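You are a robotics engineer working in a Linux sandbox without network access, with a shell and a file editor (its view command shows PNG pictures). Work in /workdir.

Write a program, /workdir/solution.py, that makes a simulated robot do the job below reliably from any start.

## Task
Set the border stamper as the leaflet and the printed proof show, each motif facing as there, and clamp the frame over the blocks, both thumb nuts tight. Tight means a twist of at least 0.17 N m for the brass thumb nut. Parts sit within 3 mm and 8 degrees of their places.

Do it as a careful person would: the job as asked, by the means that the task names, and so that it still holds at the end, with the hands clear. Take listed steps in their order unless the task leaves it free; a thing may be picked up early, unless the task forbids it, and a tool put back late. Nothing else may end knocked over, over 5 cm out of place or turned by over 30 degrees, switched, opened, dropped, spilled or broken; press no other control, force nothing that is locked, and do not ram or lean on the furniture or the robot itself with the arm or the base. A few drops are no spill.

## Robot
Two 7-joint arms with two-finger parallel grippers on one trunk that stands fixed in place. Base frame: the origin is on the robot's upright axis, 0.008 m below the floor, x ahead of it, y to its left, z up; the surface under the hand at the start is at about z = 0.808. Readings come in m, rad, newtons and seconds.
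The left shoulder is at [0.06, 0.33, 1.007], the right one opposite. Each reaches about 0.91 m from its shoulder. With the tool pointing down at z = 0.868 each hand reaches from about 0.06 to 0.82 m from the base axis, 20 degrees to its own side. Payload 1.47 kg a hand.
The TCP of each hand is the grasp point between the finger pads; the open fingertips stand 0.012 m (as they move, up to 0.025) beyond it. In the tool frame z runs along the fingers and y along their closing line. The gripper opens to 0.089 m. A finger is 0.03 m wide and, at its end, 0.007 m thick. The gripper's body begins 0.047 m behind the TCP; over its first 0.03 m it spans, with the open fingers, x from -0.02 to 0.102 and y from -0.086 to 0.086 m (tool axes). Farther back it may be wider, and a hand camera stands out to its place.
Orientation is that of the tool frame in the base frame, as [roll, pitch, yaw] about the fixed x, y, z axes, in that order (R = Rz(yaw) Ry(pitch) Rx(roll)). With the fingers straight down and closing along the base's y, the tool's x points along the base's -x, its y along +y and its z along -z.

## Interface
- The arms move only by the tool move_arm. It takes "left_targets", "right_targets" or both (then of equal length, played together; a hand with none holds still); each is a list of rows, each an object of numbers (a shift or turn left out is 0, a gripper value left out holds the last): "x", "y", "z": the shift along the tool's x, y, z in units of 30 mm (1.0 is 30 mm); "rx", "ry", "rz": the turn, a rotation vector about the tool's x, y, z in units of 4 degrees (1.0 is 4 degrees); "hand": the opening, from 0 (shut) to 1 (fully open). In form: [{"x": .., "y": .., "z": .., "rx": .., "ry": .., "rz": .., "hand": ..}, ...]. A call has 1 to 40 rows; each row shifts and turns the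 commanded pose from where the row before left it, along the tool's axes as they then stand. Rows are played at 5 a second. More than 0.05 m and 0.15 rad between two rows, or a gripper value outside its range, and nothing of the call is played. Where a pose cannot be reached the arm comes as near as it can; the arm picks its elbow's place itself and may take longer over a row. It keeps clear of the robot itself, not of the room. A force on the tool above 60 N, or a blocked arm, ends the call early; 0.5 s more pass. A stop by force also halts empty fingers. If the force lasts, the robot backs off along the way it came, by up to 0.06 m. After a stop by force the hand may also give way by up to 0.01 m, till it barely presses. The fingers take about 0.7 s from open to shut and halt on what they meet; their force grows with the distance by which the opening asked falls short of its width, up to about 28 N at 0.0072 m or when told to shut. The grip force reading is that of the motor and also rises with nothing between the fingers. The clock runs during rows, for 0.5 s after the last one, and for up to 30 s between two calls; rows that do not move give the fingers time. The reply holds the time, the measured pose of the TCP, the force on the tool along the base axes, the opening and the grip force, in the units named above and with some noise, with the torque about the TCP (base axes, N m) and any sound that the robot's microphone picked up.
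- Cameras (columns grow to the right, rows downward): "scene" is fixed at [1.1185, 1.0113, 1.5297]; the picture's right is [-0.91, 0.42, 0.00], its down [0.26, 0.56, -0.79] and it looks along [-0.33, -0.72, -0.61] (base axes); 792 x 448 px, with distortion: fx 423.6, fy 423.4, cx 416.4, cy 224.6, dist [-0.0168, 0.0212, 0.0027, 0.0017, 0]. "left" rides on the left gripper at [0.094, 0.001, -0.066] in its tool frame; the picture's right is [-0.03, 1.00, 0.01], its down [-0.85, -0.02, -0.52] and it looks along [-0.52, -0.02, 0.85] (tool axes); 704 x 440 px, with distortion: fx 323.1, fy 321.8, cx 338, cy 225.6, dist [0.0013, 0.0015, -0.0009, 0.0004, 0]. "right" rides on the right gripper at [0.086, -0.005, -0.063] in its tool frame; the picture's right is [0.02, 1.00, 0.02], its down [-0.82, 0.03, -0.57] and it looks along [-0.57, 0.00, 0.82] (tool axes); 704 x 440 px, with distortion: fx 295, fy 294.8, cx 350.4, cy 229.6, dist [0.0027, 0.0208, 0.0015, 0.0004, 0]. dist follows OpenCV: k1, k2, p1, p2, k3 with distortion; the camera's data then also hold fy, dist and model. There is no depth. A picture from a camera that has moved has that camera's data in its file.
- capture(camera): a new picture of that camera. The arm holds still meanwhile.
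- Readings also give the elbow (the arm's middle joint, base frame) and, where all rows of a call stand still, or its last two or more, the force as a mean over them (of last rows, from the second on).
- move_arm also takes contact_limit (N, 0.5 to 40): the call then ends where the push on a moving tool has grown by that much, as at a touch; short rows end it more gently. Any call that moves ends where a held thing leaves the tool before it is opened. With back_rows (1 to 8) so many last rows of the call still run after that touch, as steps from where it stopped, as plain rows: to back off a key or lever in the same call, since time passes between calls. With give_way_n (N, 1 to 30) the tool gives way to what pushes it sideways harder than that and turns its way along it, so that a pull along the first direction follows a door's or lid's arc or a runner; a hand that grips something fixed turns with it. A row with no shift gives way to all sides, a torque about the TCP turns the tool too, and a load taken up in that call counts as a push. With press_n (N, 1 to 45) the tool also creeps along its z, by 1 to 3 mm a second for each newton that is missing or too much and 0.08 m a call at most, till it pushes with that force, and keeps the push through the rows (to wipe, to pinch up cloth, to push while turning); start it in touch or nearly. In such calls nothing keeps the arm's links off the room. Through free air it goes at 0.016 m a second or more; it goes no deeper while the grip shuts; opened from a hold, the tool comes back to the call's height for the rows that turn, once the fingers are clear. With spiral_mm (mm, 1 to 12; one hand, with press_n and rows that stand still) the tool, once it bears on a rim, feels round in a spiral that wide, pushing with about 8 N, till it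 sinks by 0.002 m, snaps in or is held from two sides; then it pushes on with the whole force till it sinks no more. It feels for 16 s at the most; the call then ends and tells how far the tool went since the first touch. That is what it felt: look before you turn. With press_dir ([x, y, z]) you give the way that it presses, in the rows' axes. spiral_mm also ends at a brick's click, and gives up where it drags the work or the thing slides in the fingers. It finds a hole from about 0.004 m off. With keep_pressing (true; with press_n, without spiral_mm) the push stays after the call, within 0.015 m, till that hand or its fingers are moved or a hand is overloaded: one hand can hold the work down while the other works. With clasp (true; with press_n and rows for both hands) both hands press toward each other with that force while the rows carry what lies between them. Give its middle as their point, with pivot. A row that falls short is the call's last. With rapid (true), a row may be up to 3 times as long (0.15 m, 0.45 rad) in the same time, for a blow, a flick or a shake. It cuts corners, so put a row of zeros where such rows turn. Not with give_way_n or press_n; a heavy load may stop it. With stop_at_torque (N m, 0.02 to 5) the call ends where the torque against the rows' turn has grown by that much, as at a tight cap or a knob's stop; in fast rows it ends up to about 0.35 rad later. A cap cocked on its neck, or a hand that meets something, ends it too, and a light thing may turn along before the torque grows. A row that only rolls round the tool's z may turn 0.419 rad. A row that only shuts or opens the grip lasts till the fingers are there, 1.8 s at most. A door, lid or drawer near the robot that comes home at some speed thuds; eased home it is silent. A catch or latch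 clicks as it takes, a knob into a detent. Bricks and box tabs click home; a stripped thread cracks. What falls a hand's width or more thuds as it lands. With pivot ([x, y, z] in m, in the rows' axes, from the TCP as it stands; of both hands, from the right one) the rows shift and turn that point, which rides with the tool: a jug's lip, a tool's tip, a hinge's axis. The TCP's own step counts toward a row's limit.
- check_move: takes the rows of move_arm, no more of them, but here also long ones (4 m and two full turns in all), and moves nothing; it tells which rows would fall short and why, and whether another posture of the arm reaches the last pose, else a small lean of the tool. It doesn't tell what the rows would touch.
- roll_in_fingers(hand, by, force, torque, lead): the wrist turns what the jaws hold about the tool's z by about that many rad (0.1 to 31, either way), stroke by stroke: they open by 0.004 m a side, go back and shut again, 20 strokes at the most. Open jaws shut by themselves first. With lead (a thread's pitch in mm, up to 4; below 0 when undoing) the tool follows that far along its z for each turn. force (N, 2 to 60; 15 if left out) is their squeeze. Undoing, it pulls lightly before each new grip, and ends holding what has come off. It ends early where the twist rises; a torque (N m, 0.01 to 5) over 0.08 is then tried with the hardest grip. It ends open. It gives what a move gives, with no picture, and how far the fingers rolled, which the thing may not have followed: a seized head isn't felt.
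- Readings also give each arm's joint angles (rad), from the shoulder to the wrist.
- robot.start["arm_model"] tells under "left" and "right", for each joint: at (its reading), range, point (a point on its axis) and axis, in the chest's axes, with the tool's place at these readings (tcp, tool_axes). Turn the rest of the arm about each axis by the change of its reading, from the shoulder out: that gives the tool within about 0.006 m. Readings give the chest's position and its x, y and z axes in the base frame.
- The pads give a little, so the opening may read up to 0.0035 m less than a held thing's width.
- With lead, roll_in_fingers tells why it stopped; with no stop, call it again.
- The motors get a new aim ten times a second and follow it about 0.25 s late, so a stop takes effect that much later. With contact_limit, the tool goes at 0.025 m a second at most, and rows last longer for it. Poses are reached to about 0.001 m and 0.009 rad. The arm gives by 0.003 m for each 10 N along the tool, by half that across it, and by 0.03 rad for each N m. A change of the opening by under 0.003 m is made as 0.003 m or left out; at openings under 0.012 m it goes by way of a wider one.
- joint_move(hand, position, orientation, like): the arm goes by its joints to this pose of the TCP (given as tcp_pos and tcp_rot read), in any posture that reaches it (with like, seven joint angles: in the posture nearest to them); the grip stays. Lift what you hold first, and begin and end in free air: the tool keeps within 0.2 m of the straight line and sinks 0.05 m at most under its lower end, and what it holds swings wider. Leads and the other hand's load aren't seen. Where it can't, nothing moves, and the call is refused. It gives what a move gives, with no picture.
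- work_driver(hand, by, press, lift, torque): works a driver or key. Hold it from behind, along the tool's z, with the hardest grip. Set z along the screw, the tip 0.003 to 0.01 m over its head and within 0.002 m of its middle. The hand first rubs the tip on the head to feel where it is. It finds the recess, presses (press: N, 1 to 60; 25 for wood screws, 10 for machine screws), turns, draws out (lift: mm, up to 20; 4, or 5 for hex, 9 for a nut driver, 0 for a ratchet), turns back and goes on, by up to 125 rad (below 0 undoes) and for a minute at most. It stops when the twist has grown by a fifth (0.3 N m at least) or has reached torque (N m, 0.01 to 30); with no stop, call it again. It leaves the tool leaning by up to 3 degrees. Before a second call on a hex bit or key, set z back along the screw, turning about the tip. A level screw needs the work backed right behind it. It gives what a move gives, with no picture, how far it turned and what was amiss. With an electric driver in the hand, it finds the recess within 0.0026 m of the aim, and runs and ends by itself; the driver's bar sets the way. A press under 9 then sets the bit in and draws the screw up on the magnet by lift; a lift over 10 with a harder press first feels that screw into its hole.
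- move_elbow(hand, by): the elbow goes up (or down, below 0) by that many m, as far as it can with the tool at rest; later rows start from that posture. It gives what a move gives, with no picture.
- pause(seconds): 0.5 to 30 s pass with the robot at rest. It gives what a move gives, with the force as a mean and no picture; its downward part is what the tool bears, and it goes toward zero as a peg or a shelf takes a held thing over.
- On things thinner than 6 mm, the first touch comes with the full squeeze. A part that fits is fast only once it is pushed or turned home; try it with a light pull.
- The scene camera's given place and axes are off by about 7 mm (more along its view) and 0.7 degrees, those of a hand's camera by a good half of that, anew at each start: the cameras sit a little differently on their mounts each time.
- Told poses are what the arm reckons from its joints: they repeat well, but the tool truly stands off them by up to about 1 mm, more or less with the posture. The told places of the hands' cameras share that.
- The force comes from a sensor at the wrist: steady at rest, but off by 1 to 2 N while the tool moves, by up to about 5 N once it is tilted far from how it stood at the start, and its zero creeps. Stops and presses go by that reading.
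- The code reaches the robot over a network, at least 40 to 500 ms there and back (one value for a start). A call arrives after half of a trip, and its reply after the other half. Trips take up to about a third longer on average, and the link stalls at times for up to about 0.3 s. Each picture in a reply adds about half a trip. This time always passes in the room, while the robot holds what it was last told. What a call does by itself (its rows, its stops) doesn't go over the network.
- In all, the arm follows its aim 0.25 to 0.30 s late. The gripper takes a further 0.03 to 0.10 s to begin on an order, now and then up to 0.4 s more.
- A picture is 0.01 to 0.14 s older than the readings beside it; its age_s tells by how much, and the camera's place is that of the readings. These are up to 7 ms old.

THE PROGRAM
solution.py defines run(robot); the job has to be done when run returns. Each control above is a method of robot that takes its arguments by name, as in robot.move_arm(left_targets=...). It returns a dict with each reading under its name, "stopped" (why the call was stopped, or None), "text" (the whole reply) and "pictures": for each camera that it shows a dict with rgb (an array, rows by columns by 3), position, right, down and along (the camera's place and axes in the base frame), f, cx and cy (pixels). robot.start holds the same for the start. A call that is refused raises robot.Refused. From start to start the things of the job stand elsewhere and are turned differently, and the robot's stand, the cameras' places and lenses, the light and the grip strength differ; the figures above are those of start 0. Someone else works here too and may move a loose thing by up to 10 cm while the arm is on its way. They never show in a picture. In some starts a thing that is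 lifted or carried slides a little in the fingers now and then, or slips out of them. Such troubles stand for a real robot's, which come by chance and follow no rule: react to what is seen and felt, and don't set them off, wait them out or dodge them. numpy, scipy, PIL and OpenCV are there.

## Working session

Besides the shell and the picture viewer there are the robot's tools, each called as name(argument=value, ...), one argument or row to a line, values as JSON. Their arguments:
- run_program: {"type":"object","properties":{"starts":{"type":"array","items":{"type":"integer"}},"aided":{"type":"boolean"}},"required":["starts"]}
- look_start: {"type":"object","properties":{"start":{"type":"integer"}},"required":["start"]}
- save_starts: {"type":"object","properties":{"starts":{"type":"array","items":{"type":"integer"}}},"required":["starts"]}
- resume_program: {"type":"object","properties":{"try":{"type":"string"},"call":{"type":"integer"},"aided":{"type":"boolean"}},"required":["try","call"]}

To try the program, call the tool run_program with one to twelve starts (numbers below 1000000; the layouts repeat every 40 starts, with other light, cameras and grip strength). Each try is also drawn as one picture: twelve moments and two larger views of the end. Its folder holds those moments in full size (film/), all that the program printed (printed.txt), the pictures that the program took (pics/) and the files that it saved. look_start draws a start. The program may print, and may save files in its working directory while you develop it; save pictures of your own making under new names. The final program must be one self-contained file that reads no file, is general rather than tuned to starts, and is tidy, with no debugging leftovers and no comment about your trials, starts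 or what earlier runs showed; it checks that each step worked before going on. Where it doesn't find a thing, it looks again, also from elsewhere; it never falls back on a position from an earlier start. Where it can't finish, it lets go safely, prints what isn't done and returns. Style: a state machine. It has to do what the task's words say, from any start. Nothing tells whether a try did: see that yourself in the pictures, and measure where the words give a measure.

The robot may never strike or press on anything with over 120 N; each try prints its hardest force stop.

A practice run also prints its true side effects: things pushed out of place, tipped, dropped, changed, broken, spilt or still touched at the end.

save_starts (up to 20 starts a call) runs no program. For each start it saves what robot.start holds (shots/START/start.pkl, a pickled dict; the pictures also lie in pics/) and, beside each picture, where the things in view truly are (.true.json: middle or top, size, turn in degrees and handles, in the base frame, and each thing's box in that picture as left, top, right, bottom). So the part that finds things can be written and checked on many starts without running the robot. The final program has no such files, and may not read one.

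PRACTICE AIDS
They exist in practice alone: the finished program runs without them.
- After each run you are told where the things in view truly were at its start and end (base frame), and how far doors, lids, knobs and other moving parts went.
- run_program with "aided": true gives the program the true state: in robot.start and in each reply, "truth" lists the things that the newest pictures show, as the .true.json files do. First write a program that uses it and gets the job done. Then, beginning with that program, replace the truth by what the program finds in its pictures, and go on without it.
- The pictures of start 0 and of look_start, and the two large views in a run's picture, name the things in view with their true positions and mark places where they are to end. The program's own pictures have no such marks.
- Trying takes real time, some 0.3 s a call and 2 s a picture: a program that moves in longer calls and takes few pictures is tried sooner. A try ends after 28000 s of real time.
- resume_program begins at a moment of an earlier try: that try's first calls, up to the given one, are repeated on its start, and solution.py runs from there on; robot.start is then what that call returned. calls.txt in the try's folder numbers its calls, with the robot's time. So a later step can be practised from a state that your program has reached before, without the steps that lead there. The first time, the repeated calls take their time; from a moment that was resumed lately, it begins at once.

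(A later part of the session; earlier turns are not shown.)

```bash
cd /workdir && wc -l src/* && cat src/80_work*
```

```text
   178 src/10_base.py
   187 src/20_shapes.py
   169 src/30_view.py
   253 src/40_find.py
   279 src/50_hand.py
   141 src/60_bench.py
   328 src/70_plan.py
   423 src/80_work.py
   263 src/90_job.py
  2221 total
# ---------------------------------------------------------------- skills

WIDE, MEDIUM, CLOSE = 0.85 * MM, 0.75 * MM, 0.55 * MM    # what a pixel spans in a view of a region, the bed, a part
FRAME_SEAT = POCKET_FLOOR + FLANGE_TOP
NUT_PERCH, NUT_SEAT = STUD_TOP - 5 * MM, FRAME_SEAT + FRAME_TOP
NUT_PITCH, NUT_TORQUE = 1 * MM, 0.25
NUT_RUN = 2 * np.pi * (NUT_PERCH - NUT_SEAT) / NUT_PITCH
HAUL_PACE = 1.7 * MM    # any faster, and the jerks of its rubber feet work the bed out of the fingers
ENDS_UNSEEN = np.array([0, 1, 1, 1, 1, 1])    # from near, nothing tells where the frame is along its length
BED_PLAY = leeway(2, 1, 0.4, 0.5) * (1, 1, 1, 0, 1, 1)    # it may lie pitched, with its feet on a board
PECKS = [np.array([np.cos(2.4 * k), 0.55 * np.sin(2.4 * k)]) * k ** 0.6 * 0.6 * MM for k in range(28)]


class Worker:
    """Looks, takes, carries, fits, hauls and screws, with one hand at a time."""

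    def __init__(self, hands, bench):
        self.hands, self.hand, self.bench = hands, hands[0], bench
        self.planner = Planner(bench, hands)

    def travel(self, hand, goal, opening=None):
        if hand is not self.hand:
            self.travel(self.hand, self.hand.rest)
            self.hand = hand
        if hand.twisted and not hand.load:
            hand.follow(hand.path(self.planner.route(hand, hand.ready), 0.04))
            hand.untwist()
        stops = self.planner.route(hand, goal, opening)
        if hand.load and hand.load.kind == "frame":
            hand.move(*stops, pace=0.005, contact_limit=6)
        else:
            hand.move(*stops, pace=0.025 if hand.load else 0.04, opening=opening)

    def rise(self):
        self.hand.move(*self.planner.ascent(self.hand), pace=0.015)

    def look_round(self, target, fineness=WIDE, count=3):
        """Views of a point from different sides; if none can be had, one from where the hand is."""
        views = []
        for _ in range(count):
            outlook = self.planner.outlook(target, fineness, self.hand, views)
            if outlook:
                with contextlib.suppress(Shortfall):
                    self.travel(*outlook, OPEN)
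                views.append(self.hand.look())
        return views or [self.hand.look()]

    def note_parts(self, views, centre, size):
        """Replaces what is known of the loose parts in a square by what the views show."""
        bench = self.bench
        square = flat_pose((*centre[:2], bench.home[2, 3]), yaw_of(bench.home))
        found = find_parts(views, square, size, bench.level, bench.stamper_boxes() + bench.frame_boxes())
        found = [replace(part, pose=bench.unsunk(part)) for part in found if not bench.near_cup(part.middle, 40 * MM)]
        bench.loose = found + [
            part for part in bench.loose
            if not (abs(apply(inv(square), part.middle)).max() < size / 2 and views_of(part.middle, views))
            and all(np.linalg.norm(part.middle - other.middle) > 18 * MM for other in found)]

    def scan(self, centre, fineness):
        self.note_parts(self.look_round(centre, fineness), centre, 0.3 if fineness == WIDE else 0.08)

    def measure_bed(self, views, spread):
        """Corrects the bed's pose by views of it and of all that is mounted on it; tells whether they show it."""
        bench, hand = self.bench, self.hand
        hiders = bench.lying_boxes() + (placed(hand.load.boxes, hand.pose) if hand.load else [])
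        bed = locate(bench.stamper, bench.bed.pose, views, spread, hiders)
        if bed.fit > FAINT_FIT:
            bench.bed = bed
        return bed is bench.bed

    def find_again(self, shape, near):
        """The stamper or the frame, wherever it has come to lie round a point."""
        for x, y in ((0, 0), (0.12, -0.05), (-0.12, -0.05)):
            centre = flat_pose((*near[:2], self.bench.home[2, 3]), yaw_of(self.bench.home)) @ shift(x, y)
            views = self.look_round(place_of(centre))
            for top in (24 * MM, 8 * MM, 45 * MM)[:3 * bool(views)]:
                thing = find_long(shape, views, lifted(centre, top), 0.6, 0.55, leeway(4, 5, 2, 1))
                if thing.fit > LEAST_FIT:
                    return thing
        raise Setback(f"the {shape.kind} is not in sight")

    def refind_bed(self):
        """Measures the bed anew, and searches for it unless it lies flat near where it was."""
        bench = self.bench
        views = self.look_round(bench.bed.middle)
        bench.bed.pose = self.planner.resting_bed(bench.bed.pose)
        self.measure_bed(views, leeway(6, 0, 0, 2))
        pocket_apart = [self.planner.resting_bed(bench.bed.pose @ shift(x)) for x in POCKETS[2:-2]]
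        bed = best(fitted(bench.stamper, pose, views, BED_PLAY, bench.lying_boxes()) for pose in pocket_apart)
        bench.bed = bed if bed.fit > GOOD_FIT else best([bed, self.find_again(bench.stamper, bed.middle)])

    def measure_stowed_frame(self):
        """Finds just where the frame lies on its rests; once it is in the hand, its ends are out of sight."""
        frame = self.bench.frame
        resting = at_height(levelled(frame.pose), self.bench.home[2, 3] + REST_TOP)
        self.bench.frame = locate(frame.shape, resting, self.look_round(frame.middle), leeway(3, 0, 0, 1))
        if self.bench.frame.fit < LEAST_FIT:
            raise Setback("the frame is not on its rests")

    def inspect(self, keys):
        """Checks from several sides that mounted parts sit in their places; those that do not count as loose again."""
        bench = self.bench
        middle = np.mean([bench.on_bed(key).middle for key in keys], 0)
        views = self.look_round(middle, CLOSE if keys[0] in STUDS else MEDIUM)
        self.measure_bed(views, BED_PLAY)
        amiss = []
        for key in keys:
            seat, part = bench.on_bed(key).pose, bench.mounted.pop(key)
            hiders, spread = bench.stamper_boxes(), leeway(1, 3, 1, 0.3) if key == "frame" else leeway(1.5, 2, 3, 3)
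            seen = locate(part.shape, seat, views, spread, hiders)
            square = at_height(seat, seen.pose[2, 3]) if key in STUDS else seat
            settled = fitted(part.shape, square, views, leeway(1, 0, 0, 2), hiders)
            if sits(seen, seat) or settled.fit > max(seen.fit - 0.02, LEAST_FIT):
                bench.mounted[key] = Thing(part.kind, inv(bench.bed.pose) @ settled.pose)
            else:
                amiss.append(part.kind)
                bench.remember(seen)
        if amiss:
            raise Setback(f"not in place: {', '.join(amiss)}")

    def confirm(self, thing, view):
        """Corrects a thing's pose by a last look from above, as it may have been moved."""
        hiders = self.bench.hiders(thing.middle, thing)
        if thing.kind == "frame":
            seen = locate(thing.shape, thing.pose, [view], leeway(1.5, 0, 0, 0.5) * ENDS_UNSEEN, hiders)
        else:
            alike = ("diamond", "nut") if thing.kind in ("diamond", "nut") else (thing.kind,)
            spread = leeway(4, 0, 0, 8) if self.bench.stands(thing) else leeway(2, 2, 3, 3)
            seen = best(locate(SHAPES[kind], thing.pose, [view], spread, hiders) for kind in alike)
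        if seen.fit < LEAST_FIT or seen.kind != thing.kind:
            raise Setback(f"the {thing.kind} is not where it was")
        if thing.kind == "nut":
            seen.pose = seen.pose @ turn(Z * turn_of(inv(seen.pose) @ thing.pose)[2])
        thing.pose, thing.fit = self.bench.unsunk(seen), seen.fit

    def carry(self, thing, plan):
        """Picks a thing up and mounts it or puts it down; the plan is asked before and after the last look."""
        transfer = plan()
        for looked in (False, True):
            if not transfer:
                raise Setback(f"there is no way to take the {thing.kind}")
            hand, opening = transfer.hand, transfer.grasp.width + SPARE
            above = lifted(thing.pose @ transfer.grasp.pose, HOVER)
            if not looked or hand is not self.hand or gap(hand.pose, above)[1] > 0.2:
                self.travel(hand, above, opening)
            if not looked:
                self.confirm(thing, hand.look())
                transfer = plan()
        self.close_on(thing, transfer.grasp)
        self.bench.forget(thing)
        self.rise()
        if transfer.place.key is None:
            self.put_down(transfer.place.pose)
        else:
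            self.mount(transfer.place.key, inv(self.bench.bed.pose) @ transfer.place.pose)

    def carry_one(self, things, plan, shunned=()):
        """Carries that one of the things for which the plan is best; failing that, sets one upright or makes room."""
        def effort(thing):
            transfer = way(thing)
            return transfer.cost + 3 * (thing.fit < GOOD_FIT) if transfer else np.inf

        def making_way(part):
            return self.planner.aside(part, self.hand, [*shunned, *elbow_room])

        def planned_or_upright(thing):
            return plan(thing) or thing in bench.loose and not bench.stands(thing) and making_way(thing)

        bench = self.bench
        elbow_room = [Box(box.pose, box.low - 30 * MM, box.high + 30 * MM) for thing in things for box in thing.boxes]
        beside = [part for part in bench.parts_in(elbow_room) if part not in things]
        for choice, way in ((things, planned_or_upright), (beside, making_way)):
            efforts = list(map(effort, choice))
            if np.isfinite(efforts).any():
                thing = self.seen_closely(choice[np.argmin(efforts)])
                self.carry(thing, functools.partial(way, thing))
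                return
        raise Setback(f"there is no way to take the {things[0].kind}")

    def seen_closely(self, thing):
        """The thing itself, or what near views show in its place if it is a doubtful or fallen part."""
        if thing.kind == "frame" or thing.fit > GOOD_FIT and self.bench.stands(thing):
            return thing
        self.scan(thing.middle, CLOSE)
        distances = {part: np.linalg.norm(part.middle - thing.middle)
                     for part in self.bench.loose if part.kind == thing.kind}
        if min(distances.values(), default=np.inf) > 40 * MM:
            raise Setback(f"the {thing.kind} is not where it was")
        return min(distances, key=distances.get)

    def clear(self, parts, shunned, wanted=None):
        """Takes one of the parts out of the shunned boxes, at best into one of the wanted seats."""
        self.carry_one(parts, lambda part: self.planner.aside(part, self.hand, shunned, wanted), shunned)

    def fill(self, key, seat):
        """Mounts a part as the seat shows, unless one must first be moved, off the bed or for a better grasp.

        Tells whether the seat is filled.
        """
        bench = self.bench
        strays = bench.parts_in(bench.over_bed())
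        things = [thing for thing in [*bench.loose, bench.frame] if thing and thing.kind == seat.kind]
        if strays:
            self.clear(strays, bench.over_bed())
        elif things:
            goals = self.planner.seats(seat.kind, {key: seat})
            self.carry_one(things, lambda thing: self.planner.transfer(thing, goals, self.hand, stop_tilts=(0,)))
        else:
            raise Setback(f"a {seat.kind} is missing")
        return key in bench.mounted

    def close_on(self, thing, grasp):
        """Lowers the open fingers round a thing and grips it.

        On a small part the jaws aim only a little under its width, as jaws that snap shut fling a part that slips.
        """
        hand, tool = self.hand, thing.pose @ grasp.pose
        back = unit(Z - tool[2, 1] * tool[:3, 1])
        hand.move(shift(*back * 20 * MM) @ tool, pace=0.015, opening=grasp.width + SPARE)
        hand.settle(shift(*back * 20 * MM) @ tool)
        if hand.feel(tool, force=5, pace=0.004) and gap(hand.pose, tool)[0] > 3.5 * MM:
            raise Setback(f"the fingers met something on their way to the {thing.kind}")
        for bite in (20 * MM,) if thing.kind in ("bed", "frame") else (2.5 * MM, 6 * MM):
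            if not hand.squeezes:
                hand.grip(max(grasp.width - bite, 0))
        if not (hand.squeezes and -4 * MM < hand.opening - grasp.width < 2 * MM):
            raise Setback(f"the fingers did not get hold of the {thing.kind}")
        hand.load = Thing(thing.kind, centred(inv(hand.pose) @ thing.pose, grasp.pose))

    def measure_load(self, view):
        """Finds how the load sits in the fingers, in which it may have slid or swung."""
        hand, shape = self.hand, self.hand.load.shape
        closing, expected = hand.load.pose[1, :3] ** 2, hand.pose @ hand.load.pose
        told = ENDS_UNSEEN if shape.kind == "frame" else 1
        firm = search(shape, expected, [view], told * leeway(1.5))
        firm = fitted(shape, firm, [view], told * leeway(1, 0, 0, 0.3))
        slid = search(shape, expected, [view], told * np.r_[(1 - closing) * 4 * MM, closing * 8 * DEG])
        slid = fitted(shape, slid, [view], told * (leeway(1.5, 1.5, 0.3, 0.3) + np.r_[0, 0, 0, closing * 5 * DEG]))
        seen = slid if slid.fit > firm.fit + 0.06 else firm
        if seen.fit < FAINT_FIT:
            raise Setback(f"the {shape.kind} does not sit in the fingers as it should")
        hand.load.pose = inv(hand.pose) @ seen.pose

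    def let_go(self, spare=SPARE):
        hand = self.hand
        hand.load = None
        hand.grip(hand.opening + spare)
        self.rise()

    def free_hand(self, at_once=False):
        """Sets down what the hand may hold, at a free place or at once where it is, and gets clear of it."""
        hand = self.hand
        hand.call("pause", seconds=1)
        if hand.holds and hand.load.kind != "bed" and not at_once:
            with contextlib.suppress(Setback):
                self.rise()
                self.put_down(self.planner.unloading(hand))
                return
        if hand.holds:
            hand.feel(at_height(hand.pose, self.bench.home[2, 3]), force=10 if hand.load.kind == "bed" else 3)
        self.let_go()

    def put_down(self, pose):
        """Carries the load to a pose, sets it down by touch and lets go."""
        hand, load = self.hand, self.hand.load
        tool = pose @ inv(load.pose)
        self.travel(hand, lifted(tool, HOVER))
        hand.move(lifted(tool, 30 * MM), pace=0.015)
        hand.feel(lifted(tool, -12 * MM))
        hand.check_hold()
        if hand.pose[2, 3] - tool[2, 3] > 12 * MM:
            raise Setback(f"something lies where the {load.kind} was to go")
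        thing = Thing(load.kind, hand.pose @ load.pose)
        if thing.kind != "frame" and tilt_of(pose) < 30 * DEG:
            upright = turn(swing(thing.pose[:3, 2], Z)) @ thing.pose
            thing = Thing(load.kind, flat_pose((*thing.middle[:2], self.bench.level(thing.middle)), yaw_of(upright)),
                          float(tilt_of(pose) < UPRIGHT))
        self.bench.remember(thing)
        self.let_go()

    def mount(self, key, seat):
        """Fits the load into a seat on the bed and lets go; if the bed was dragged along, it is measured anew."""
        hand, kind = self.hand, self.hand.load.kind
        for _ in range(3):
            seated = self.aim(seat)
            if self.press_in(seated) if kind in MOTIFS else self.slip_on(seated, STUD_TOP - seat[2, 3]):
                self.bench.mounted[key] = Thing(kind, seat)
                dragged = np.linalg.norm((place_of(hand.pose) - place_of(seated))[:2]) > 4.5 * MM
                self.let_go()
                if dragged:
                    self.refind_bed()
                return
            hand.move(lifted(hand.pose, 20 * MM), pace=0.005)
        raise Setback(f"the {kind} did not go into its place")

    def aim(self, seat):
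        """Holds the load over a seat on the bed and sees both in one picture; gives the tool's pose at the seat.

        The bed's height is left free in the fit, as any error in it would shift the bed along the line of sight.
        """
        hand, bench, height = self.hand, self.bench, self.bench.bed.pose[2, 3]
        self.travel(hand, bench.bed.pose @ at_height(seat, STUD_TOP + 14 * MM) @ inv(hand.load.pose))
        view = hand.look()
        hand.check_hold()
        self.measure_load(view)
        if not self.measure_bed([view], leeway(2.5, 1.2, 0, 0.7)):
            raise Setback("the bed is not where it was")
        bench.bed.pose = at_height(bench.bed.pose, height)
        return bench.bed.pose @ seat @ inv(hand.load.pose)

    def press_in(self, seated):
        """Lowers a block by touch, and feels for the pocket if it lands on the rim; tells whether it is in."""
        hand = self.hand
        hand.feel(at_height(seated, hand.pose[2, 3]), lifted(seated, 10 * MM))
        hand.feel(lifted(seated, 8 * MM), lifted(seated, -3 * MM), force=2.2, pace=0.0012)
        if MM < hand.pose[2, 3] - seated[2, 3] < 9 * MM:
            hand.feel_round()
        hand.check_hold()
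        return hand.pose[2, 3] - seated[2, 3] < 2 * MM

    def slip_on(self, seated, depth):
        """Lowers the load onto the studs by touch, ever farther round the aim; tells whether it sank by that depth.

        The arm strays a little on each way down, and by much the same each time; the next try allows for that.
        """
        hand, stray = self.hand, np.zeros(6)
        along = unit(seated[:3, 0] * (1, 1, 0))
        for x, y in PECKS:
            aimed = shift(*x * along + y * np.cross(Z, along)) @ seated
            tool = nudged(aimed, -stray, np.zeros(3))[0]
            clear = lifted(tool, depth + 3 * MM)
            hand.feel(at_height(hand.pose, clear[2, 3]), clear, lifted(tool, -3 * MM), force=2.2, pace=0.0012)
            hand.check_hold()
            if hand.pose[2, 3] - seated[2, 3] < depth - 1.8 * MM:
                hand.feel(at_height(hand.pose, seated[2, 3] - 3 * MM), force=6, pace=0.0015)
                if hand.pose[2, 3] - seated[2, 3] < 0.3 * depth + MM:
                    return True
            off = inv(at_height(aimed, hand.pose[2, 3])) @ hand.pose
            stray += 0.6 * np.r_[place_of(off), turn_of(off)]
        return False

    def haul(self, goal):
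        """Slides the bed to a pose by its near end, and sees where it has come to lie.

        Where the proof board leaves no room for a finger, that end is first drawn off it by its stud.
        """
        bench = self.bench
        cost, hand, hold = self.planner.hauler(self.planner.haul(bench.bed.pose, goal))
        if not np.isfinite(cost):
            raise Stuck("no hand can slide the bed")
        self.travel(hand, lifted(bench.bed.pose @ hold.pose, HOVER), hold.width + SPARE)
        if not self.measure_bed([hand.look()], leeway(1.5, 0, 0, 0.3)):
            raise Setback("the bed is not where it was")
        roomy = bench.off_proof(bench.bed.pose)
        if gap(bench.bed.pose, roomy)[0] > 2 * MM:
            by_stud = lifted(hold.pose, BED_TOP) @ shift(z=fingertip(hold.width) - fingertip(STUD))
            self.drag(replace(hold, pose=by_stud, width=STUD), [roomy])
        poses = self.planner.haul(bench.bed.pose, goal)
        self.drag(hold, poses[1:])
        self.refind_bed()
        if not np.less(gap(bench.bed.pose, poses[-1]), (12 * MM, 3 * DEG)).all():
            raise Setback("the bed has not come to lie where it should")

    def drag(self, hold, poses):
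        """Grips the bed, takes it through the poses and lets go."""
        hand, bed = self.hand, self.bench.bed
        self.close_on(bed, hold)
        stopped = hand.follow(hand.path(poses @ inv(hand.load.pose), HAUL_PACE), contact_limit=25)
        bed.pose = hand.pose @ hand.load.pose
        hand.check_hold()
        if stopped:
            raise Setback(f"the bed did not slide: {stopped}")
        self.let_go()

    def grip_nut(self, stud):
        """Grips the nut on a stud with the wrist wound back, and so high that the fingers will clear the blocks."""
        hold = grasp(NUT, COLLAR_TOP + 4 * MM, 0, 0)
        spot = place_of(self.bench.on_bed(stud).pose @ hold.pose)
        hand = max(self.hands, key=lambda one: one.arm.ease(one.arm.plumb(spot)) + 0.3 * (one is self.hand))
        tool = hand.arm.plumb(spot) @ turn(-Z * 1.7)
        self.travel(hand, lifted(tool, 30 * MM), NUT + SPARE)
        self.close_on(Thing("nut", tool @ inv(hold.pose)), hold)
        hand.load = None

    def screw(self, stud):
        """Starts the nut on its thread under a light push, runs it down, and checks that it is tight on the frame.

        The full twist is given in short turns only, since the bed may turn along under it.
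        """
        hand, rolled, tight = self.hand, 0.0, False
        self.grip_nut(stud)
        hand.rows([{"rz": 3.0}] * 16, press_n=4, stop_at_torque=NUT_TORQUE / 2)
        for snug in (0.07, 0.08, 0.12):
            if not tight:
                rolled += hand.roll(2 * NUT_RUN - rolled, NUT_PITCH, torque=snug)[0]
                tight = hand.roll(0.5, NUT_PITCH, force=30, torque=NUT_TORQUE)[1]
        self.let_go(4 * MM)
        self.bench.mounted[stud].pose[2, 3] = NUT_SEAT if tight else NUT_PERCH
        self.refind_bed()
        self.inspect([stud])
        if not tight:
            raise Setback("the nut has not come tight")
        if rolled < 0.7 * NUT_RUN and self.bench.mounted[stud].pose[2, 3] > NUT_SEAT + 2.5 * MM:
            self.grip_nut(stud)
            self.hand.roll(-rolled - np.pi, -NUT_PITCH, force=30)
            raise Setback("the nut has jammed on its thread")


def centred(pose, grasp):
    """The pose in the tool's axes that a thing takes as the jaws square and centre it."""
    point = apply(pose, place_of(grasp))
    return shift(*point * (1, 0, 1)) @ turn(swing((pose @ grasp)[:3, 1], Y)) @ shift(*-point) @ pose


def sits(part, seat):
    """Whether a part, as seen, is in a seat; a nut may be at any height on its stud."""
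    x, y, z = apply(inv(seat), part.middle) - part.shape.middle
    if part.kind == "nut":
        return part.fit > FAINT_FIT and np.hypot(x, y) < 4 * MM and tilt_of(part.pose) < 15 * DEG
    turned = min(gap(part.pose, pose)[1] for pose in like_poses(part.kind, seat))
    return part.fit > FAINT_FIT and max(abs(x), abs(y), z) < 2.6 * MM and turned < 7 * DEG
```

```bash
cd /workdir && cat src/90_job* src/50_hand*
```

```text
# ---------------------------------------------------------------- the job

class State(enum.Enum):
    """Each state is run by the method of Job with its name in small letters, which gives the next state."""
    FIND_BED = enum.auto()
    SURVEY = enum.auto()
    STOW_FRAME = enum.auto()
    READ_PROOF = enum.auto()
    COUNT_PARTS = enum.auto()
    CLEAR_LANE = enum.auto()
    CHECK_LANE = enum.auto()
    PULL_BED = enum.auto()
    SET_BLOCK = enum.auto()
    CHECK_BLOCKS = enum.auto()
    PUT_FRAME = enum.auto()
    PUT_NUT = enum.auto()
    TIGHTEN_NUT = enum.auto()
    RETURN_BED = enum.auto()
    RECOVER = enum.auto()
    WITHDRAW = enum.auto()
    END = enum.auto()


class Job:
    """The state machine.

    The bed's far stud lies out of reach or hard by the leaflet, and the bed is too heavy to carry. So it is slid
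    across the block board for the work, and slid back at the end. What is mounted on it is kept in bench.mounted:
    blocks under the number of their pocket, the frame under its name, nuts under the place of their stud.
    """
    MOST_SETBACKS, MOST_STEPS = 10, 250
    NEAR_FRAME = (State.STOW_FRAME, State.READ_PROOF, State.PULL_BED, State.PUT_FRAME)
    LOOKOUTS = ((0.42, 0.5, 0), (0.58, 0.3, 0), (0.55, 0.1, -0.3))
    SEARCH_GRID = ((0.45, 0.04), (0.26, 0.04), (0.42, -0.16), (0.24, -0.15), (0.56, -0.1), (0.08, -0.14),
                   (0.08, 0.06), (0.36, 0.13))

    def __init__(self, robot):
        self.robot = robot
        self.hands = [Hand(robot, "left"), Hand(robot, "right")]
        self.bench = self.worker = self.planner = None
        self.row, self.work_place, self.tight = [], None, set()
        self.interrupted, self.setbacks = None, collections.Counter()

    def run(self):
        state = State.FIND_BED
        for steps in itertools.count():
            if state is State.END:
                break
            state = self.step(state if steps < self.MOST_STEPS else State.WITHDRAW)
        undone = [what for _, what in self.undone()]
        print("Not done: " + "; ".join(undone) + "." if undone else "The stamper is set and clamped.")

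    def step(self, state):
        """Runs one state. Whatever goes wrong in it, be it a refused call, leads to recovery or to a safe end."""
        try:
            return getattr(self, state.name.lower())()
        except Exception as trouble:
            print(f"{state.name}: {trouble}")
            stage = tuple(self.undone())
            self.setbacks[stage] += 1
            if state is State.WITHDRAW:
                return State.END
            if isinstance(trouble, Stuck) or self.setbacks[stage] > self.MOST_SETBACKS:
                return State.WITHDRAW
            if state in (State.FIND_BED, State.SURVEY):
                return State.FIND_BED
            if state is not State.RECOVER:
                self.interrupted = state
            return State.RECOVER

    def bed_is_at(self, pose):
        return pose is not None and np.less(gap(self.bench.bed.pose, pose), (25 * MM, 8 * DEG)).all()

    def undone(self):
        """What is left to do, in its order: the state that begins on it, and a description."""
        mounted = self.bench.mounted if self.bench else {}
        empty = sum(pocket not in mounted for pocket in range(len(POCKETS)))
        away = self.bench and not self.bed_is_at(self.bench.home)
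        steps = [(not self.row, State.READ_PROOF, "the proof is not read"),
                 (empty, State.SET_BLOCK, f"{empty} blocks are not set"),
                 ("frame" not in mounted, State.CHECK_BLOCKS, "the frame is not on"),
                 (len(self.tight) < 2, State.PUT_NUT, f"{2 - len(self.tight)} of the nuts are not tight"),
                 (away, State.RETURN_BED, "the stamper is not back in its place")]
        return [(state, what) for left, state, what in steps if left]

    def onward(self):
        """The state that takes up what is left to do."""
        if self.row and len(self.tight) < 2 and not self.bed_is_at(self.work_place):
            return State.CLEAR_LANE
        return next((state for state, _ in self.undone()), State.WITHDRAW)

    # ---- finding everything

    def find_bed(self):
        left, right = self.hands
        for pose in (tool_pose((0.4, -0.33, 1.18), yaw_of(right.pose)), right.ready, right.rest):
            right.move(pose, opening=OPEN)
            right.look()    # tells how its camera sits
        left.move(tool_pose((0.4, 0.33, 1.18), yaw_of(left.pose)))
        views = []
        for x, y, heading in self.LOOKOUTS:
            left.move(tool_pose((x, y, 1.2), heading, 0.7), opening=OPEN)
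            views.append(left.look())
        bed = best(find_long(SHAPES["bed"], views[k:] + views[:k], shift(x + 0.07, y, TABLE_HEIGHT + BED_TOP),
                             0.8, 1.0, leeway(5, 8, 0, 1)) for k, (x, y, _) in enumerate(self.LOOKOUTS))
        if bed.fit < GOOD_FIT:
            raise Setback("the bed is not in sight")
        bed.pose = bed.pose @ turn(Z * np.pi * (place_of(bed.pose) @ bed.pose[:3, 1] < 0))
        self.bench = Bench(bed)
        self.worker = Worker(self.hands, self.bench)
        self.planner = self.worker.planner
        return State.SURVEY

    def survey(self):
        bench, worker = self.bench, self.worker
        views = worker.look_round(place_of(bench.at(0, -0.07)))
        bench.frame = find_long(SHAPES["frame"], views, bench.at(0, -0.08, 24 * MM), 0.6, 0.55, leeway(4, 5, 2, 1))
        if bench.frame.fit < LEAST_FIT:
            bench.frame = worker.find_again(SHAPES["frame"], place_of(bench.at(0.1, -0.1)))
        if not worker.measure_bed(views, leeway(4, 5, 0, 1)):
            raise Setback("the bed is not where it seemed to be")
        bench.home = levelled(bench.bed.pose)
        size = np.array([PROOF_LENGTH, PROOF_WIDTH])
        bench.proof, proof_contrast = find_board(views, bench.at(0, -0.12), size - 3 * MM, size + 3 * MM)
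        beside = [view for x in (0.29, 0.47) for view in worker.look_round(place_of(bench.at(x, -0.05)))]
        bench.board, contrast = find_board(beside, bench.at(0.33, -0.07), (0.18, 0.14), (0.28, 0.23))
        if min(contrast, proof_contrast) < 0.25:
            raise Setback("one of the boards is not in sight")
        bench.edge = find_edge(views + beside, bench.home, bench.boards)
        bench.cup = find_cup(worker.look_round(place_of(bench.at(0.56, 0.06, CUP_TOP)), count=1), bench.at(0.56, 0.06))
        worker.note_parts(beside, place_of(bench.at(0.38, -0.07)), 0.5)
        return State.STOW_FRAME

    def stow_frame(self):
        """The frame goes onto its rests, where it covers neither bed nor proof."""
        frame, worker = self.bench.frame, self.worker
        rests = self.planner.rests(frame)
        if not any(np.less(gap(frame.pose, rest.pose), (12 * MM, 4 * DEG)).all() for rest in rests):
            worker.carry(frame, lambda: self.planner.transfer(frame, rests, worker.hand))
        return State.COUNT_PARTS if self.row else State.READ_PROOF

    def read_proof(self):
        proof = self.bench.proof
        for x, count in ((0, 2), (0.04, 3), (-0.04, 3)):
            row = read_proof(self.worker.look_round(apply(proof.pose, (x, -0.02, 0)), count=count), proof)
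            if len(row) == len(POCKETS):
                self.row = row
                return State.COUNT_PARTS
        raise Setback("the proof cannot be read")

    def wanted(self):
        return collections.Counter([kind for kind, _ in self.row] + ["nut", "nut"])

    def count_parts(self):
        """Looks at doubtful parts from near, then all over the table, till every part is known."""
        bench = self.bench
        surplus = bench.stock() - self.wanted()
        doubtful = sorted((part for part in bench.loose if part.kind in surplus), key=lambda part: part.fit)
        looks = [(part.middle, CLOSE) for part in doubtful]
        for spot, fineness in looks + [(place_of(bench.at(x, y)), WIDE) for x, y in self.SEARCH_GRID]:
            if self.wanted() - bench.stock():
                self.worker.scan(spot, fineness)
        return self.onward()

    # ---- bringing the bed within reach

    def unset(self):
        """The blocks that are yet to be set, by the numbers of their pockets and posed in the bed's axes."""
        return {pocket: Thing(kind, flat_pose((POCKETS[pocket], 0, POCKET_FLOOR), quarters * np.pi / 2))
                for pocket, (kind, quarters) in enumerate(self.row) if pocket not in self.bench.mounted}

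    def lane(self):
        """The way that the bed has yet to go."""
        if self.work_place is None:
            self.work_place = self.planner.work_place()
        if self.work_place is None:
            raise Stuck("the bed cannot be brought within reach")
        return self.planner.lane(self.planner.haul(self.bench.bed.pose, self.work_place))

    def in_the_way(self):
        self.bench.weed(self.wanted())
        return self.bench.parts_in(self.bench.over_bed()) or self.bench.parts_in(self.lane())

    def clear_lane(self):
        """Blocks in the bed's way go straight into their pockets if these are within reach; other parts go aside."""
        parts = self.in_the_way()
        if not parts:
            return State.CHECK_LANE
        self.worker.clear(parts, self.lane(), self.unset())
        return State.CLEAR_LANE

    def check_lane(self):
        self.worker.scan(apply(self.work_place, 0.04 * X), WIDE)
        return State.CLEAR_LANE if self.in_the_way() else State.PULL_BED

    def pull_bed(self):
        self.worker.haul(self.work_place)
        return self.onward()

    # ---- the leaflet's steps

    def set_block(self):
        pocket = min(self.unset())
        self.worker.fill(pocket, self.unset()[pocket])
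        return self.onward()

    def check_blocks(self):
        self.worker.inspect(range(len(POCKETS)))
        return State.PUT_FRAME

    def put_frame(self):
        self.worker.measure_stowed_frame()
        if not self.worker.fill("frame", Thing("frame", shift(z=FRAME_SEAT))):
            return State.PUT_FRAME
        self.worker.inspect(["frame"])
        return State.PUT_NUT

    def put_nut(self):
        stud = next(x for x in STUDS if x not in self.tight)
        perched = stud in self.bench.mounted or self.worker.fill(stud, Thing("nut", shift(stud, 0, NUT_PERCH)))
        return State.TIGHTEN_NUT if perched else State.PUT_NUT

    def tighten_nut(self):
        stud = next(x for x in STUDS if x not in self.tight)
        self.worker.screw(stud)
        self.tight.add(stud)
        return self.onward()

    def return_bed(self):
        """Where the nuts have turned the bed out of one hand's range, it is first set straight by the other."""
        bench, planner = self.bench, self.planner
        home = bench.off_proof(bench.home)
        direct = np.isfinite(planner.hauler(planner.haul(bench.bed.pose, home))[0])
        self.worker.haul(home if direct else self.work_place)
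        return self.onward()

    # ---- trouble, and the end

    def recover(self):
        """Frees the hand and finds out anew how things lie round it."""
        bench, worker = self.bench, self.worker
        spot = np.r_[place_of(worker.hand.pose)[:2], bench.home[2, 3]]
        worker.free_hand()
        worker.refind_bed()
        if self.interrupted is State.PUT_FRAME:
            bench.mounted.pop("frame", None)
        if self.interrupted in self.NEAR_FRAME and "frame" not in bench.mounted:
            bench.frame = None
            bench.frame = worker.find_again(SHAPES["frame"], spot)
        for stud in set(STUDS) & set(bench.mounted) - self.tight:
            worker.inspect([stud])
        worker.scan(spot, WIDE)
        return State.STOW_FRAME if bench.frame else State.COUNT_PARTS

    def withdraw(self):
        if self.worker:
            self.worker.free_hand(at_once=True)
            self.worker.travel(self.worker.hand, self.worker.hand.rest)
        return State.END


def run(robot):
    Job(robot).run()
# ---------------------------------------------------------------- the arms

OPEN = 0.089
FINGER_WIDTH = 0.031


def fingertip(opening):
    """How far the fingertips stand beyond the TCP; they ride on swinging links."""
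    return np.sqrt(0.055 ** 2 - (opening / 2 - 0.0089) ** 2) - 0.0297


def finger_boxes(opening):
    """Tips, shanks and links of both fingers, in the tool's axes."""
    tip = fingertip(opening)
    return [Box.slab(FINGER_WIDTH, outer - inner, tip - back, tip - front,
                     y=side * (opening + inner + outer) / 2)
            for side in (1, -1)
            for inner, outer, front, back in ((0, 0.007, 0, 0.007), (0, 0.014, 0.007, 0.037),
                                              (0, 0.024, 0.037, 0.05), (0, 0.045, 0.05, 0.08))]


def hand_boxes(opening):
    """Fingers, body, camera and wrist."""
    return finger_boxes(opening) + [Box.slab(0.05, 0.1 + 0.8 * opening, -0.08, -0.047),
                                    Box.slab(0.11, 0.1, -0.11, -0.047, x=0.055), Box.slab(0.1, 0.1, -0.3, -0.077)]


def finger_shape(opening):
    """The edges of the fingers that stand against the background in the hand's camera."""
    shape, tip = Shape("fingers", MM), fingertip(opening) * Z
    for side, path in itertools.product((1, -1), ([(-14, 0, -20), (-14, 0, -5)], [(-10, 0, -1.9), (10, 0, -1.9)],
                                                  [(15, 2.2, -2), (15, 6.8, -2)], [(15, 7.1, -3), (15, 7.1, -15)])):
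        shape.line((np.array(path) * MM + opening / 2 * Y) * (1, side, 1) + tip)
    return shape


def tool_pose(position, heading, lean=0.0):
    """The tool pointing down, its camera side towards heading, its fingers leaning out that way."""
    return flat_pose(position, heading) @ turn(X * np.pi) @ turn(Y * lean)


class Arm:
    """Tells the posture in which an arm, with its elbow up, holds the tool at a pose."""

    def __init__(self, model, chest):
        points, axes = np.array(model["point"]), np.array(model["axis"])
        tool_z = unit(np.array(model["tcp"]) - points[6])
        hand = np.array(model["tcp"]) - points[5]
        self.shoulder = points[1] + chest
        self.upper = np.linalg.norm(points[3] - points[1])
        self.fore = np.linalg.norm(points[5] - points[3])
        self.hand_length = hand @ tool_z
        self.hand_offset = np.linalg.norm(np.cross(hand, tool_z))
        self.upper_kink = np.arccos(abs(unit(points[3] - points[1]) @ axes[2]))
        self.fore_kink = np.arccos(abs(unit(points[5] - points[3]) @ axes[4]))
        self.sense = np.sign(axes[6] @ tool_z)
        self.tall_things = []

    def posture(self, poses):
        """Joint angles, and the way from shoulder to wrist."""
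        tool_x, tool_z = poses[..., :3, 0], poses[..., :3, 2]
        flange = place_of(poses) - self.hand_length * tool_z - self.shoulder
        forearm = unit(flange * (1, 1, 0))
        for _ in range(8):
            outward = unit(forearm - dot(forearm, tool_z)[..., None] * tool_z)
            wrist = flange - self.hand_offset * outward
            span = np.linalg.norm(wrist, axis=-1)
            rise = np.arcsin(wrist[..., 2] / span)
            drop = rise - self._corner(self.fore, span, self.upper) - self.fore_kink
            ahead = unit(wrist * (1, 1, 0))
            forearm = ahead * np.cos(drop)[..., None] + Z * np.sin(drop)[..., None]
        lift = rise + self._corner(self.upper, span, self.fore) + self.upper_kink
        side = np.cross(Z, ahead)
        joints = np.stack([
            self.sense * np.arctan2(ahead[..., 1], ahead[..., 0]),
            np.pi / 2 - lift,
            np.zeros_like(lift),
            lift - drop,
            self.sense * np.arctan2(dot(tool_z, side), dot(tool_z, np.cross(side, forearm))),
            np.arccos(np.clip(dot(forearm, tool_z), -1, 1)),
            self.sense * np.arctan2(dot(np.cross(outward, tool_x), tool_z), dot(outward, tool_x))], -1)
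        return joints, wrist

    @staticmethod
    def _corner(a, b, opposite):
        return np.arccos(np.clip((a * a + b * b - opposite * opposite) / (2 * a * b), -1, 1))

    def plumb(self, position):
        """The tool pointing straight down, with the wrist in the middle of its range."""
        return tool_pose(position, np.arctan2(*(position - self.shoulder)[1::-1]))

    def ease(self, poses):
        """1 for a pose well within reach, falling through 0 at the limits and where the wrist nears a tall thing."""
        joints, wrist = self.posture(poses)
        span = np.linalg.norm(wrist, axis=-1)
        margins = [(self.upper + self.fore - 0.009 - span) / 0.04, (span - 0.17) / 0.05,
                   (joints[..., 5] - 0.3) / 0.3, (1.7 - abs(joints[..., 4])) / 0.5,
                   (2.75 - abs(joints[..., 6])) / 0.7]
        for back in (self.hand_length / 2, self.hand_length):
            to_other = self.shoulder * (1, -1, 1) - place_of(poses) + back * poses[..., :3, 2]
            margins.append((np.linalg.norm(to_other[..., :2], axis=-1) - 0.25) / 0.05)
        margins += [(box.distance(self.shoulder + wrist) - 0.145) / 0.04 for box in self.tall_things]
        return np.minimum(np.min(margins, axis=0), 1)

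    def drawn_in(self, pose):
        """The pose, brought as far towards the shoulder as it takes to be within reach."""
        inward = unit((self.shoulder - place_of(pose)) * (1, 1, 0))
        poses = np.array([shift(*inward * by) @ pose for by in np.arange(0, 0.2, 0.005)])
        return poses[np.argmax(self.ease(poses) > -0.1)]


def camera_pose(picture):
    axes = np.array([picture[axis] for axis in ("right", "down", "along")]).T
    return shift(*picture["position"]) @ turn(Rotation.from_matrix(axes).as_rotvec())


class Hand:
    """Moves one hand and keeps its latest readings; load is what it holds, posed in the tool's axes."""

    def __init__(self, robot, name):
        self.robot, self.name, self.reading = robot, name, robot.start
        self.arm = Arm(robot.start["arm_model"][name], np.array(robot.start["chest position"]))
        self.side = np.sign(self.arm.shoulder[1])
        self.rest = tool_pose((0.25, self.side * 0.52, 1.17), self.side * 0.8)
        self.ready = tool_pose((0.45, self.side * 0.33, 1.18), 0)
        self.finger_pictures = [robot.start["pictures"][name]]
        self.focal = self.finger_pictures[0]["f"]
        self.told_mount = self.mount = inv(self.pose) @ camera_pose(self.finger_pictures[0])
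        self.load = None

    def read(self, key):
        return np.array(self.reading[f"{self.name}_{key}"])

    @property
    def pose(self):
        return shift(*self.read("tcp_pos")) @ turn(Rotation.from_euler("xyz", self.read("tcp_rot")).as_rotvec())

    @property
    def opening(self):
        return float(self.read("grip_width"))

    @property
    def twisted(self):
        """Whether the shoulder has wound far off the posture that Arm reckons with."""
        return abs(self.read("joint angles")[0] - self.arm.posture(self.pose)[0][0]) > 1.3

    def untwist(self):
        self.call("joint_move", hand=self.name, position=place_of(self.ready).tolist(),
                  orientation=Rotation.from_matrix(self.ready[:3, :3]).as_euler("xyz").tolist(),
                  like=self.arm.posture(self.ready)[0].tolist())

    def raise_elbow(self):
        """Left to itself, the elbow sags sideways from move to move, till the forearm meets tall things."""
        side = unit(np.cross(Z, self.arm.posture(self.pose)[1]))
        if abs((self.read("elbow") - self.arm.shoulder) @ side) > 0.06:
            with contextlib.suppress(self.robot.Refused):
                self.call("move_elbow", hand=self.name, by=0.2)

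    def call(self, control, **arguments):
        self.reading = getattr(self.robot, control)(**arguments)
        return self.reading["stopped"]

    def rows(self, rows, **options):
        return self.call("move_arm", **{f"{self.name}_targets": rows}, **options)

    def follow(self, poses, opening=None, **options):
        """Runs through closely spaced poses; gives the reason if it was stopped."""
        rows = []
        for before, after in zip([self.pose] + poses, poses):
            step = inv(before) @ after
            values = np.r_[place_of(step) / 0.03, turn_of(step) / (4 * DEG)]
            rows.append(dict(zip(("x", "y", "z", "rx", "ry", "rz"), map(float, values))))
        if opening is not None:
            rows[0]["hand"] = float(min(opening / OPEN, 1))
        for first in range(0, len(rows), 40):
            stopped = self.rows(rows[first:first + 40], **options)
            if stopped:
                return stopped
        return None

    def way(self, start, goal, pace=0.04, roll=None):
        """Poses from start to goal, turning the way round that the wrist's range allows."""
        lean = swing(start[:3, 2], goal[:3, 2])
        twist = turn_of(inv(turn(lean) @ start) @ goal)[2]
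        rolls = self.arm.posture(np.array([start, goal]))[0][:, 6]
        wanted = self.arm.sense * (rolls[1] - (rolls[0] if roll is None else roll))
        twist = wanted + wrap(twist - wanted)
        travel = place_of(goal) - place_of(start)
        count = int(np.ceil(max(np.linalg.norm(travel) / pace, np.hypot(np.linalg.norm(lean), twist) / 0.14, 1)))
        rotation = shift(*-place_of(start)) @ start
        return [shift(*place_of(start) + s * travel) @ turn(s * lean) @ rotation @ turn(s * twist * Z)
                for s in np.arange(1, count + 1) / count]

    def path(self, goals, pace):
        poses = self.way(self.pose, goals[0], pace, self.read("joint angles")[6])
        return poses + [pose for start, goal in zip(goals, goals[1:]) for pose in self.way(start, goal, pace)]

    def move(self, *goals, pace=0.04, opening=None, **options):
        """Goes through free air by straight legs."""
        stopped = self.follow(self.path(goals, pace), opening, **options)
        if not stopped and 0.012 < gap(self.pose, goals[-1])[0] < 0.04:
            stopped = self.follow(self.path(goals[-1:], 0.005), contact_limit=5)
        distance, angle = gap(self.pose, goals[-1])
        if stopped:
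            raise Setback(stopped)
        if distance > 0.012 or angle > 0.08:
            raise Shortfall(f"the {self.name} hand did not arrive")
        self.raise_elbow()

    def settle(self, goal):
        """Corrects what is left of a move's error."""
        for _ in range(4):
            distance, angle = gap(self.pose, goal)
            sideways = gap(at_height(self.pose, goal[2, 3]), goal)[0]
            if sideways < 0.7 * MM and distance < 2 * MM and angle < 0.012:
                return
            self.move(goal, pace=0.01)

    def feel(self, *goals, force=3.0, pace=0.003):
        """Goes slowly by straight legs; tells whether it touched something on the way."""
        return bool(self.follow(self.path(goals, pace), contact_limit=force))

    def feel_round(self):
        """Presses down in a spiral till the load sinks into a hole."""
        self.rows([{}] * 3, press_n=8, spiral_mm=3, press_dir=(-self.pose[2, :3]).tolist())

    def grip(self, opening):
        self.rows([{"hand": float(min(opening / OPEN, 1))}])

    def roll(self, by, lead, force=15, **options):
        """Turns what is between the fingers; gives how far they rolled and whether the twist stopped them.

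        The hand creeps up or down as it rolls, so it is brought back to the thread's height now and then.
        """
        rolled, stopped, height = 0.0, None, self.pose[2, 3]
        for _ in range(int(abs(by) / 6) + 1):
            if stopped or rolled > abs(by) - 0.2:
                break
            on_thread = at_height(self.pose, height - lead * rolled / (2 * np.pi))
            if gap(self.pose, on_thread)[0] > MM:
                self.feel(on_thread)
            stroke = float(np.sign(by) * min(abs(by) - rolled, 10))
            stopped = self.call("roll_in_fingers", hand=self.name, by=stroke, force=force, lead=lead / MM, **options)
            rolled += abs(self.reading["fingers rolled"])
        return rolled, "torque" in (stopped or "")

    @property
    def squeezes(self):
        return self.read("gripper_force") > 6

    @property
    def holds(self):
        return self.load is not None and self.squeezes

    def check_hold(self):
        if not self.holds:
            raise Setback(f"the {self.load.kind} has slipped out of the fingers")

    def boxes(self, opening=None):
        """Hand and load, in the tool's axes; with an opening, also the hand as it will be then."""
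        later = hand_boxes(opening) if opening else []
        return hand_boxes(self.opening) + later + (self.load.boxes if self.load else [])

    def look(self):
        self.call("pause", seconds=0.5)
        picture = self.robot.capture(camera=self.name)["pictures"][self.name]
        if self.opening > OPEN - 0.6 * MM and len(self.finger_pictures) < 4:
            self._calibrate(picture)
        return View(picture, self.pose @ self.mount, placed(finger_boxes(self.opening), self.pose))

    def _calibrate(self, picture):
        """Finds how the camera truly sits, by the open fingers in the mean of several pictures."""
        self.finger_pictures.append(picture)
        mean = dict(picture, rgb=np.mean([other["rgb"] for other in self.finger_pictures], 0))
        views, fingers = [View(mean, self.told_mount)], finger_shape(self.opening)
        rough = search(fingers, np.eye(4), views, leeway(5, 5), sigmas=(6, 4, 3, 2, 1.4, 1, 0, 0))
        self.mount = inv(refine(fingers, rough, views, leeway(3, 3, 0.25, 0.25))) @ self.told_mount
```

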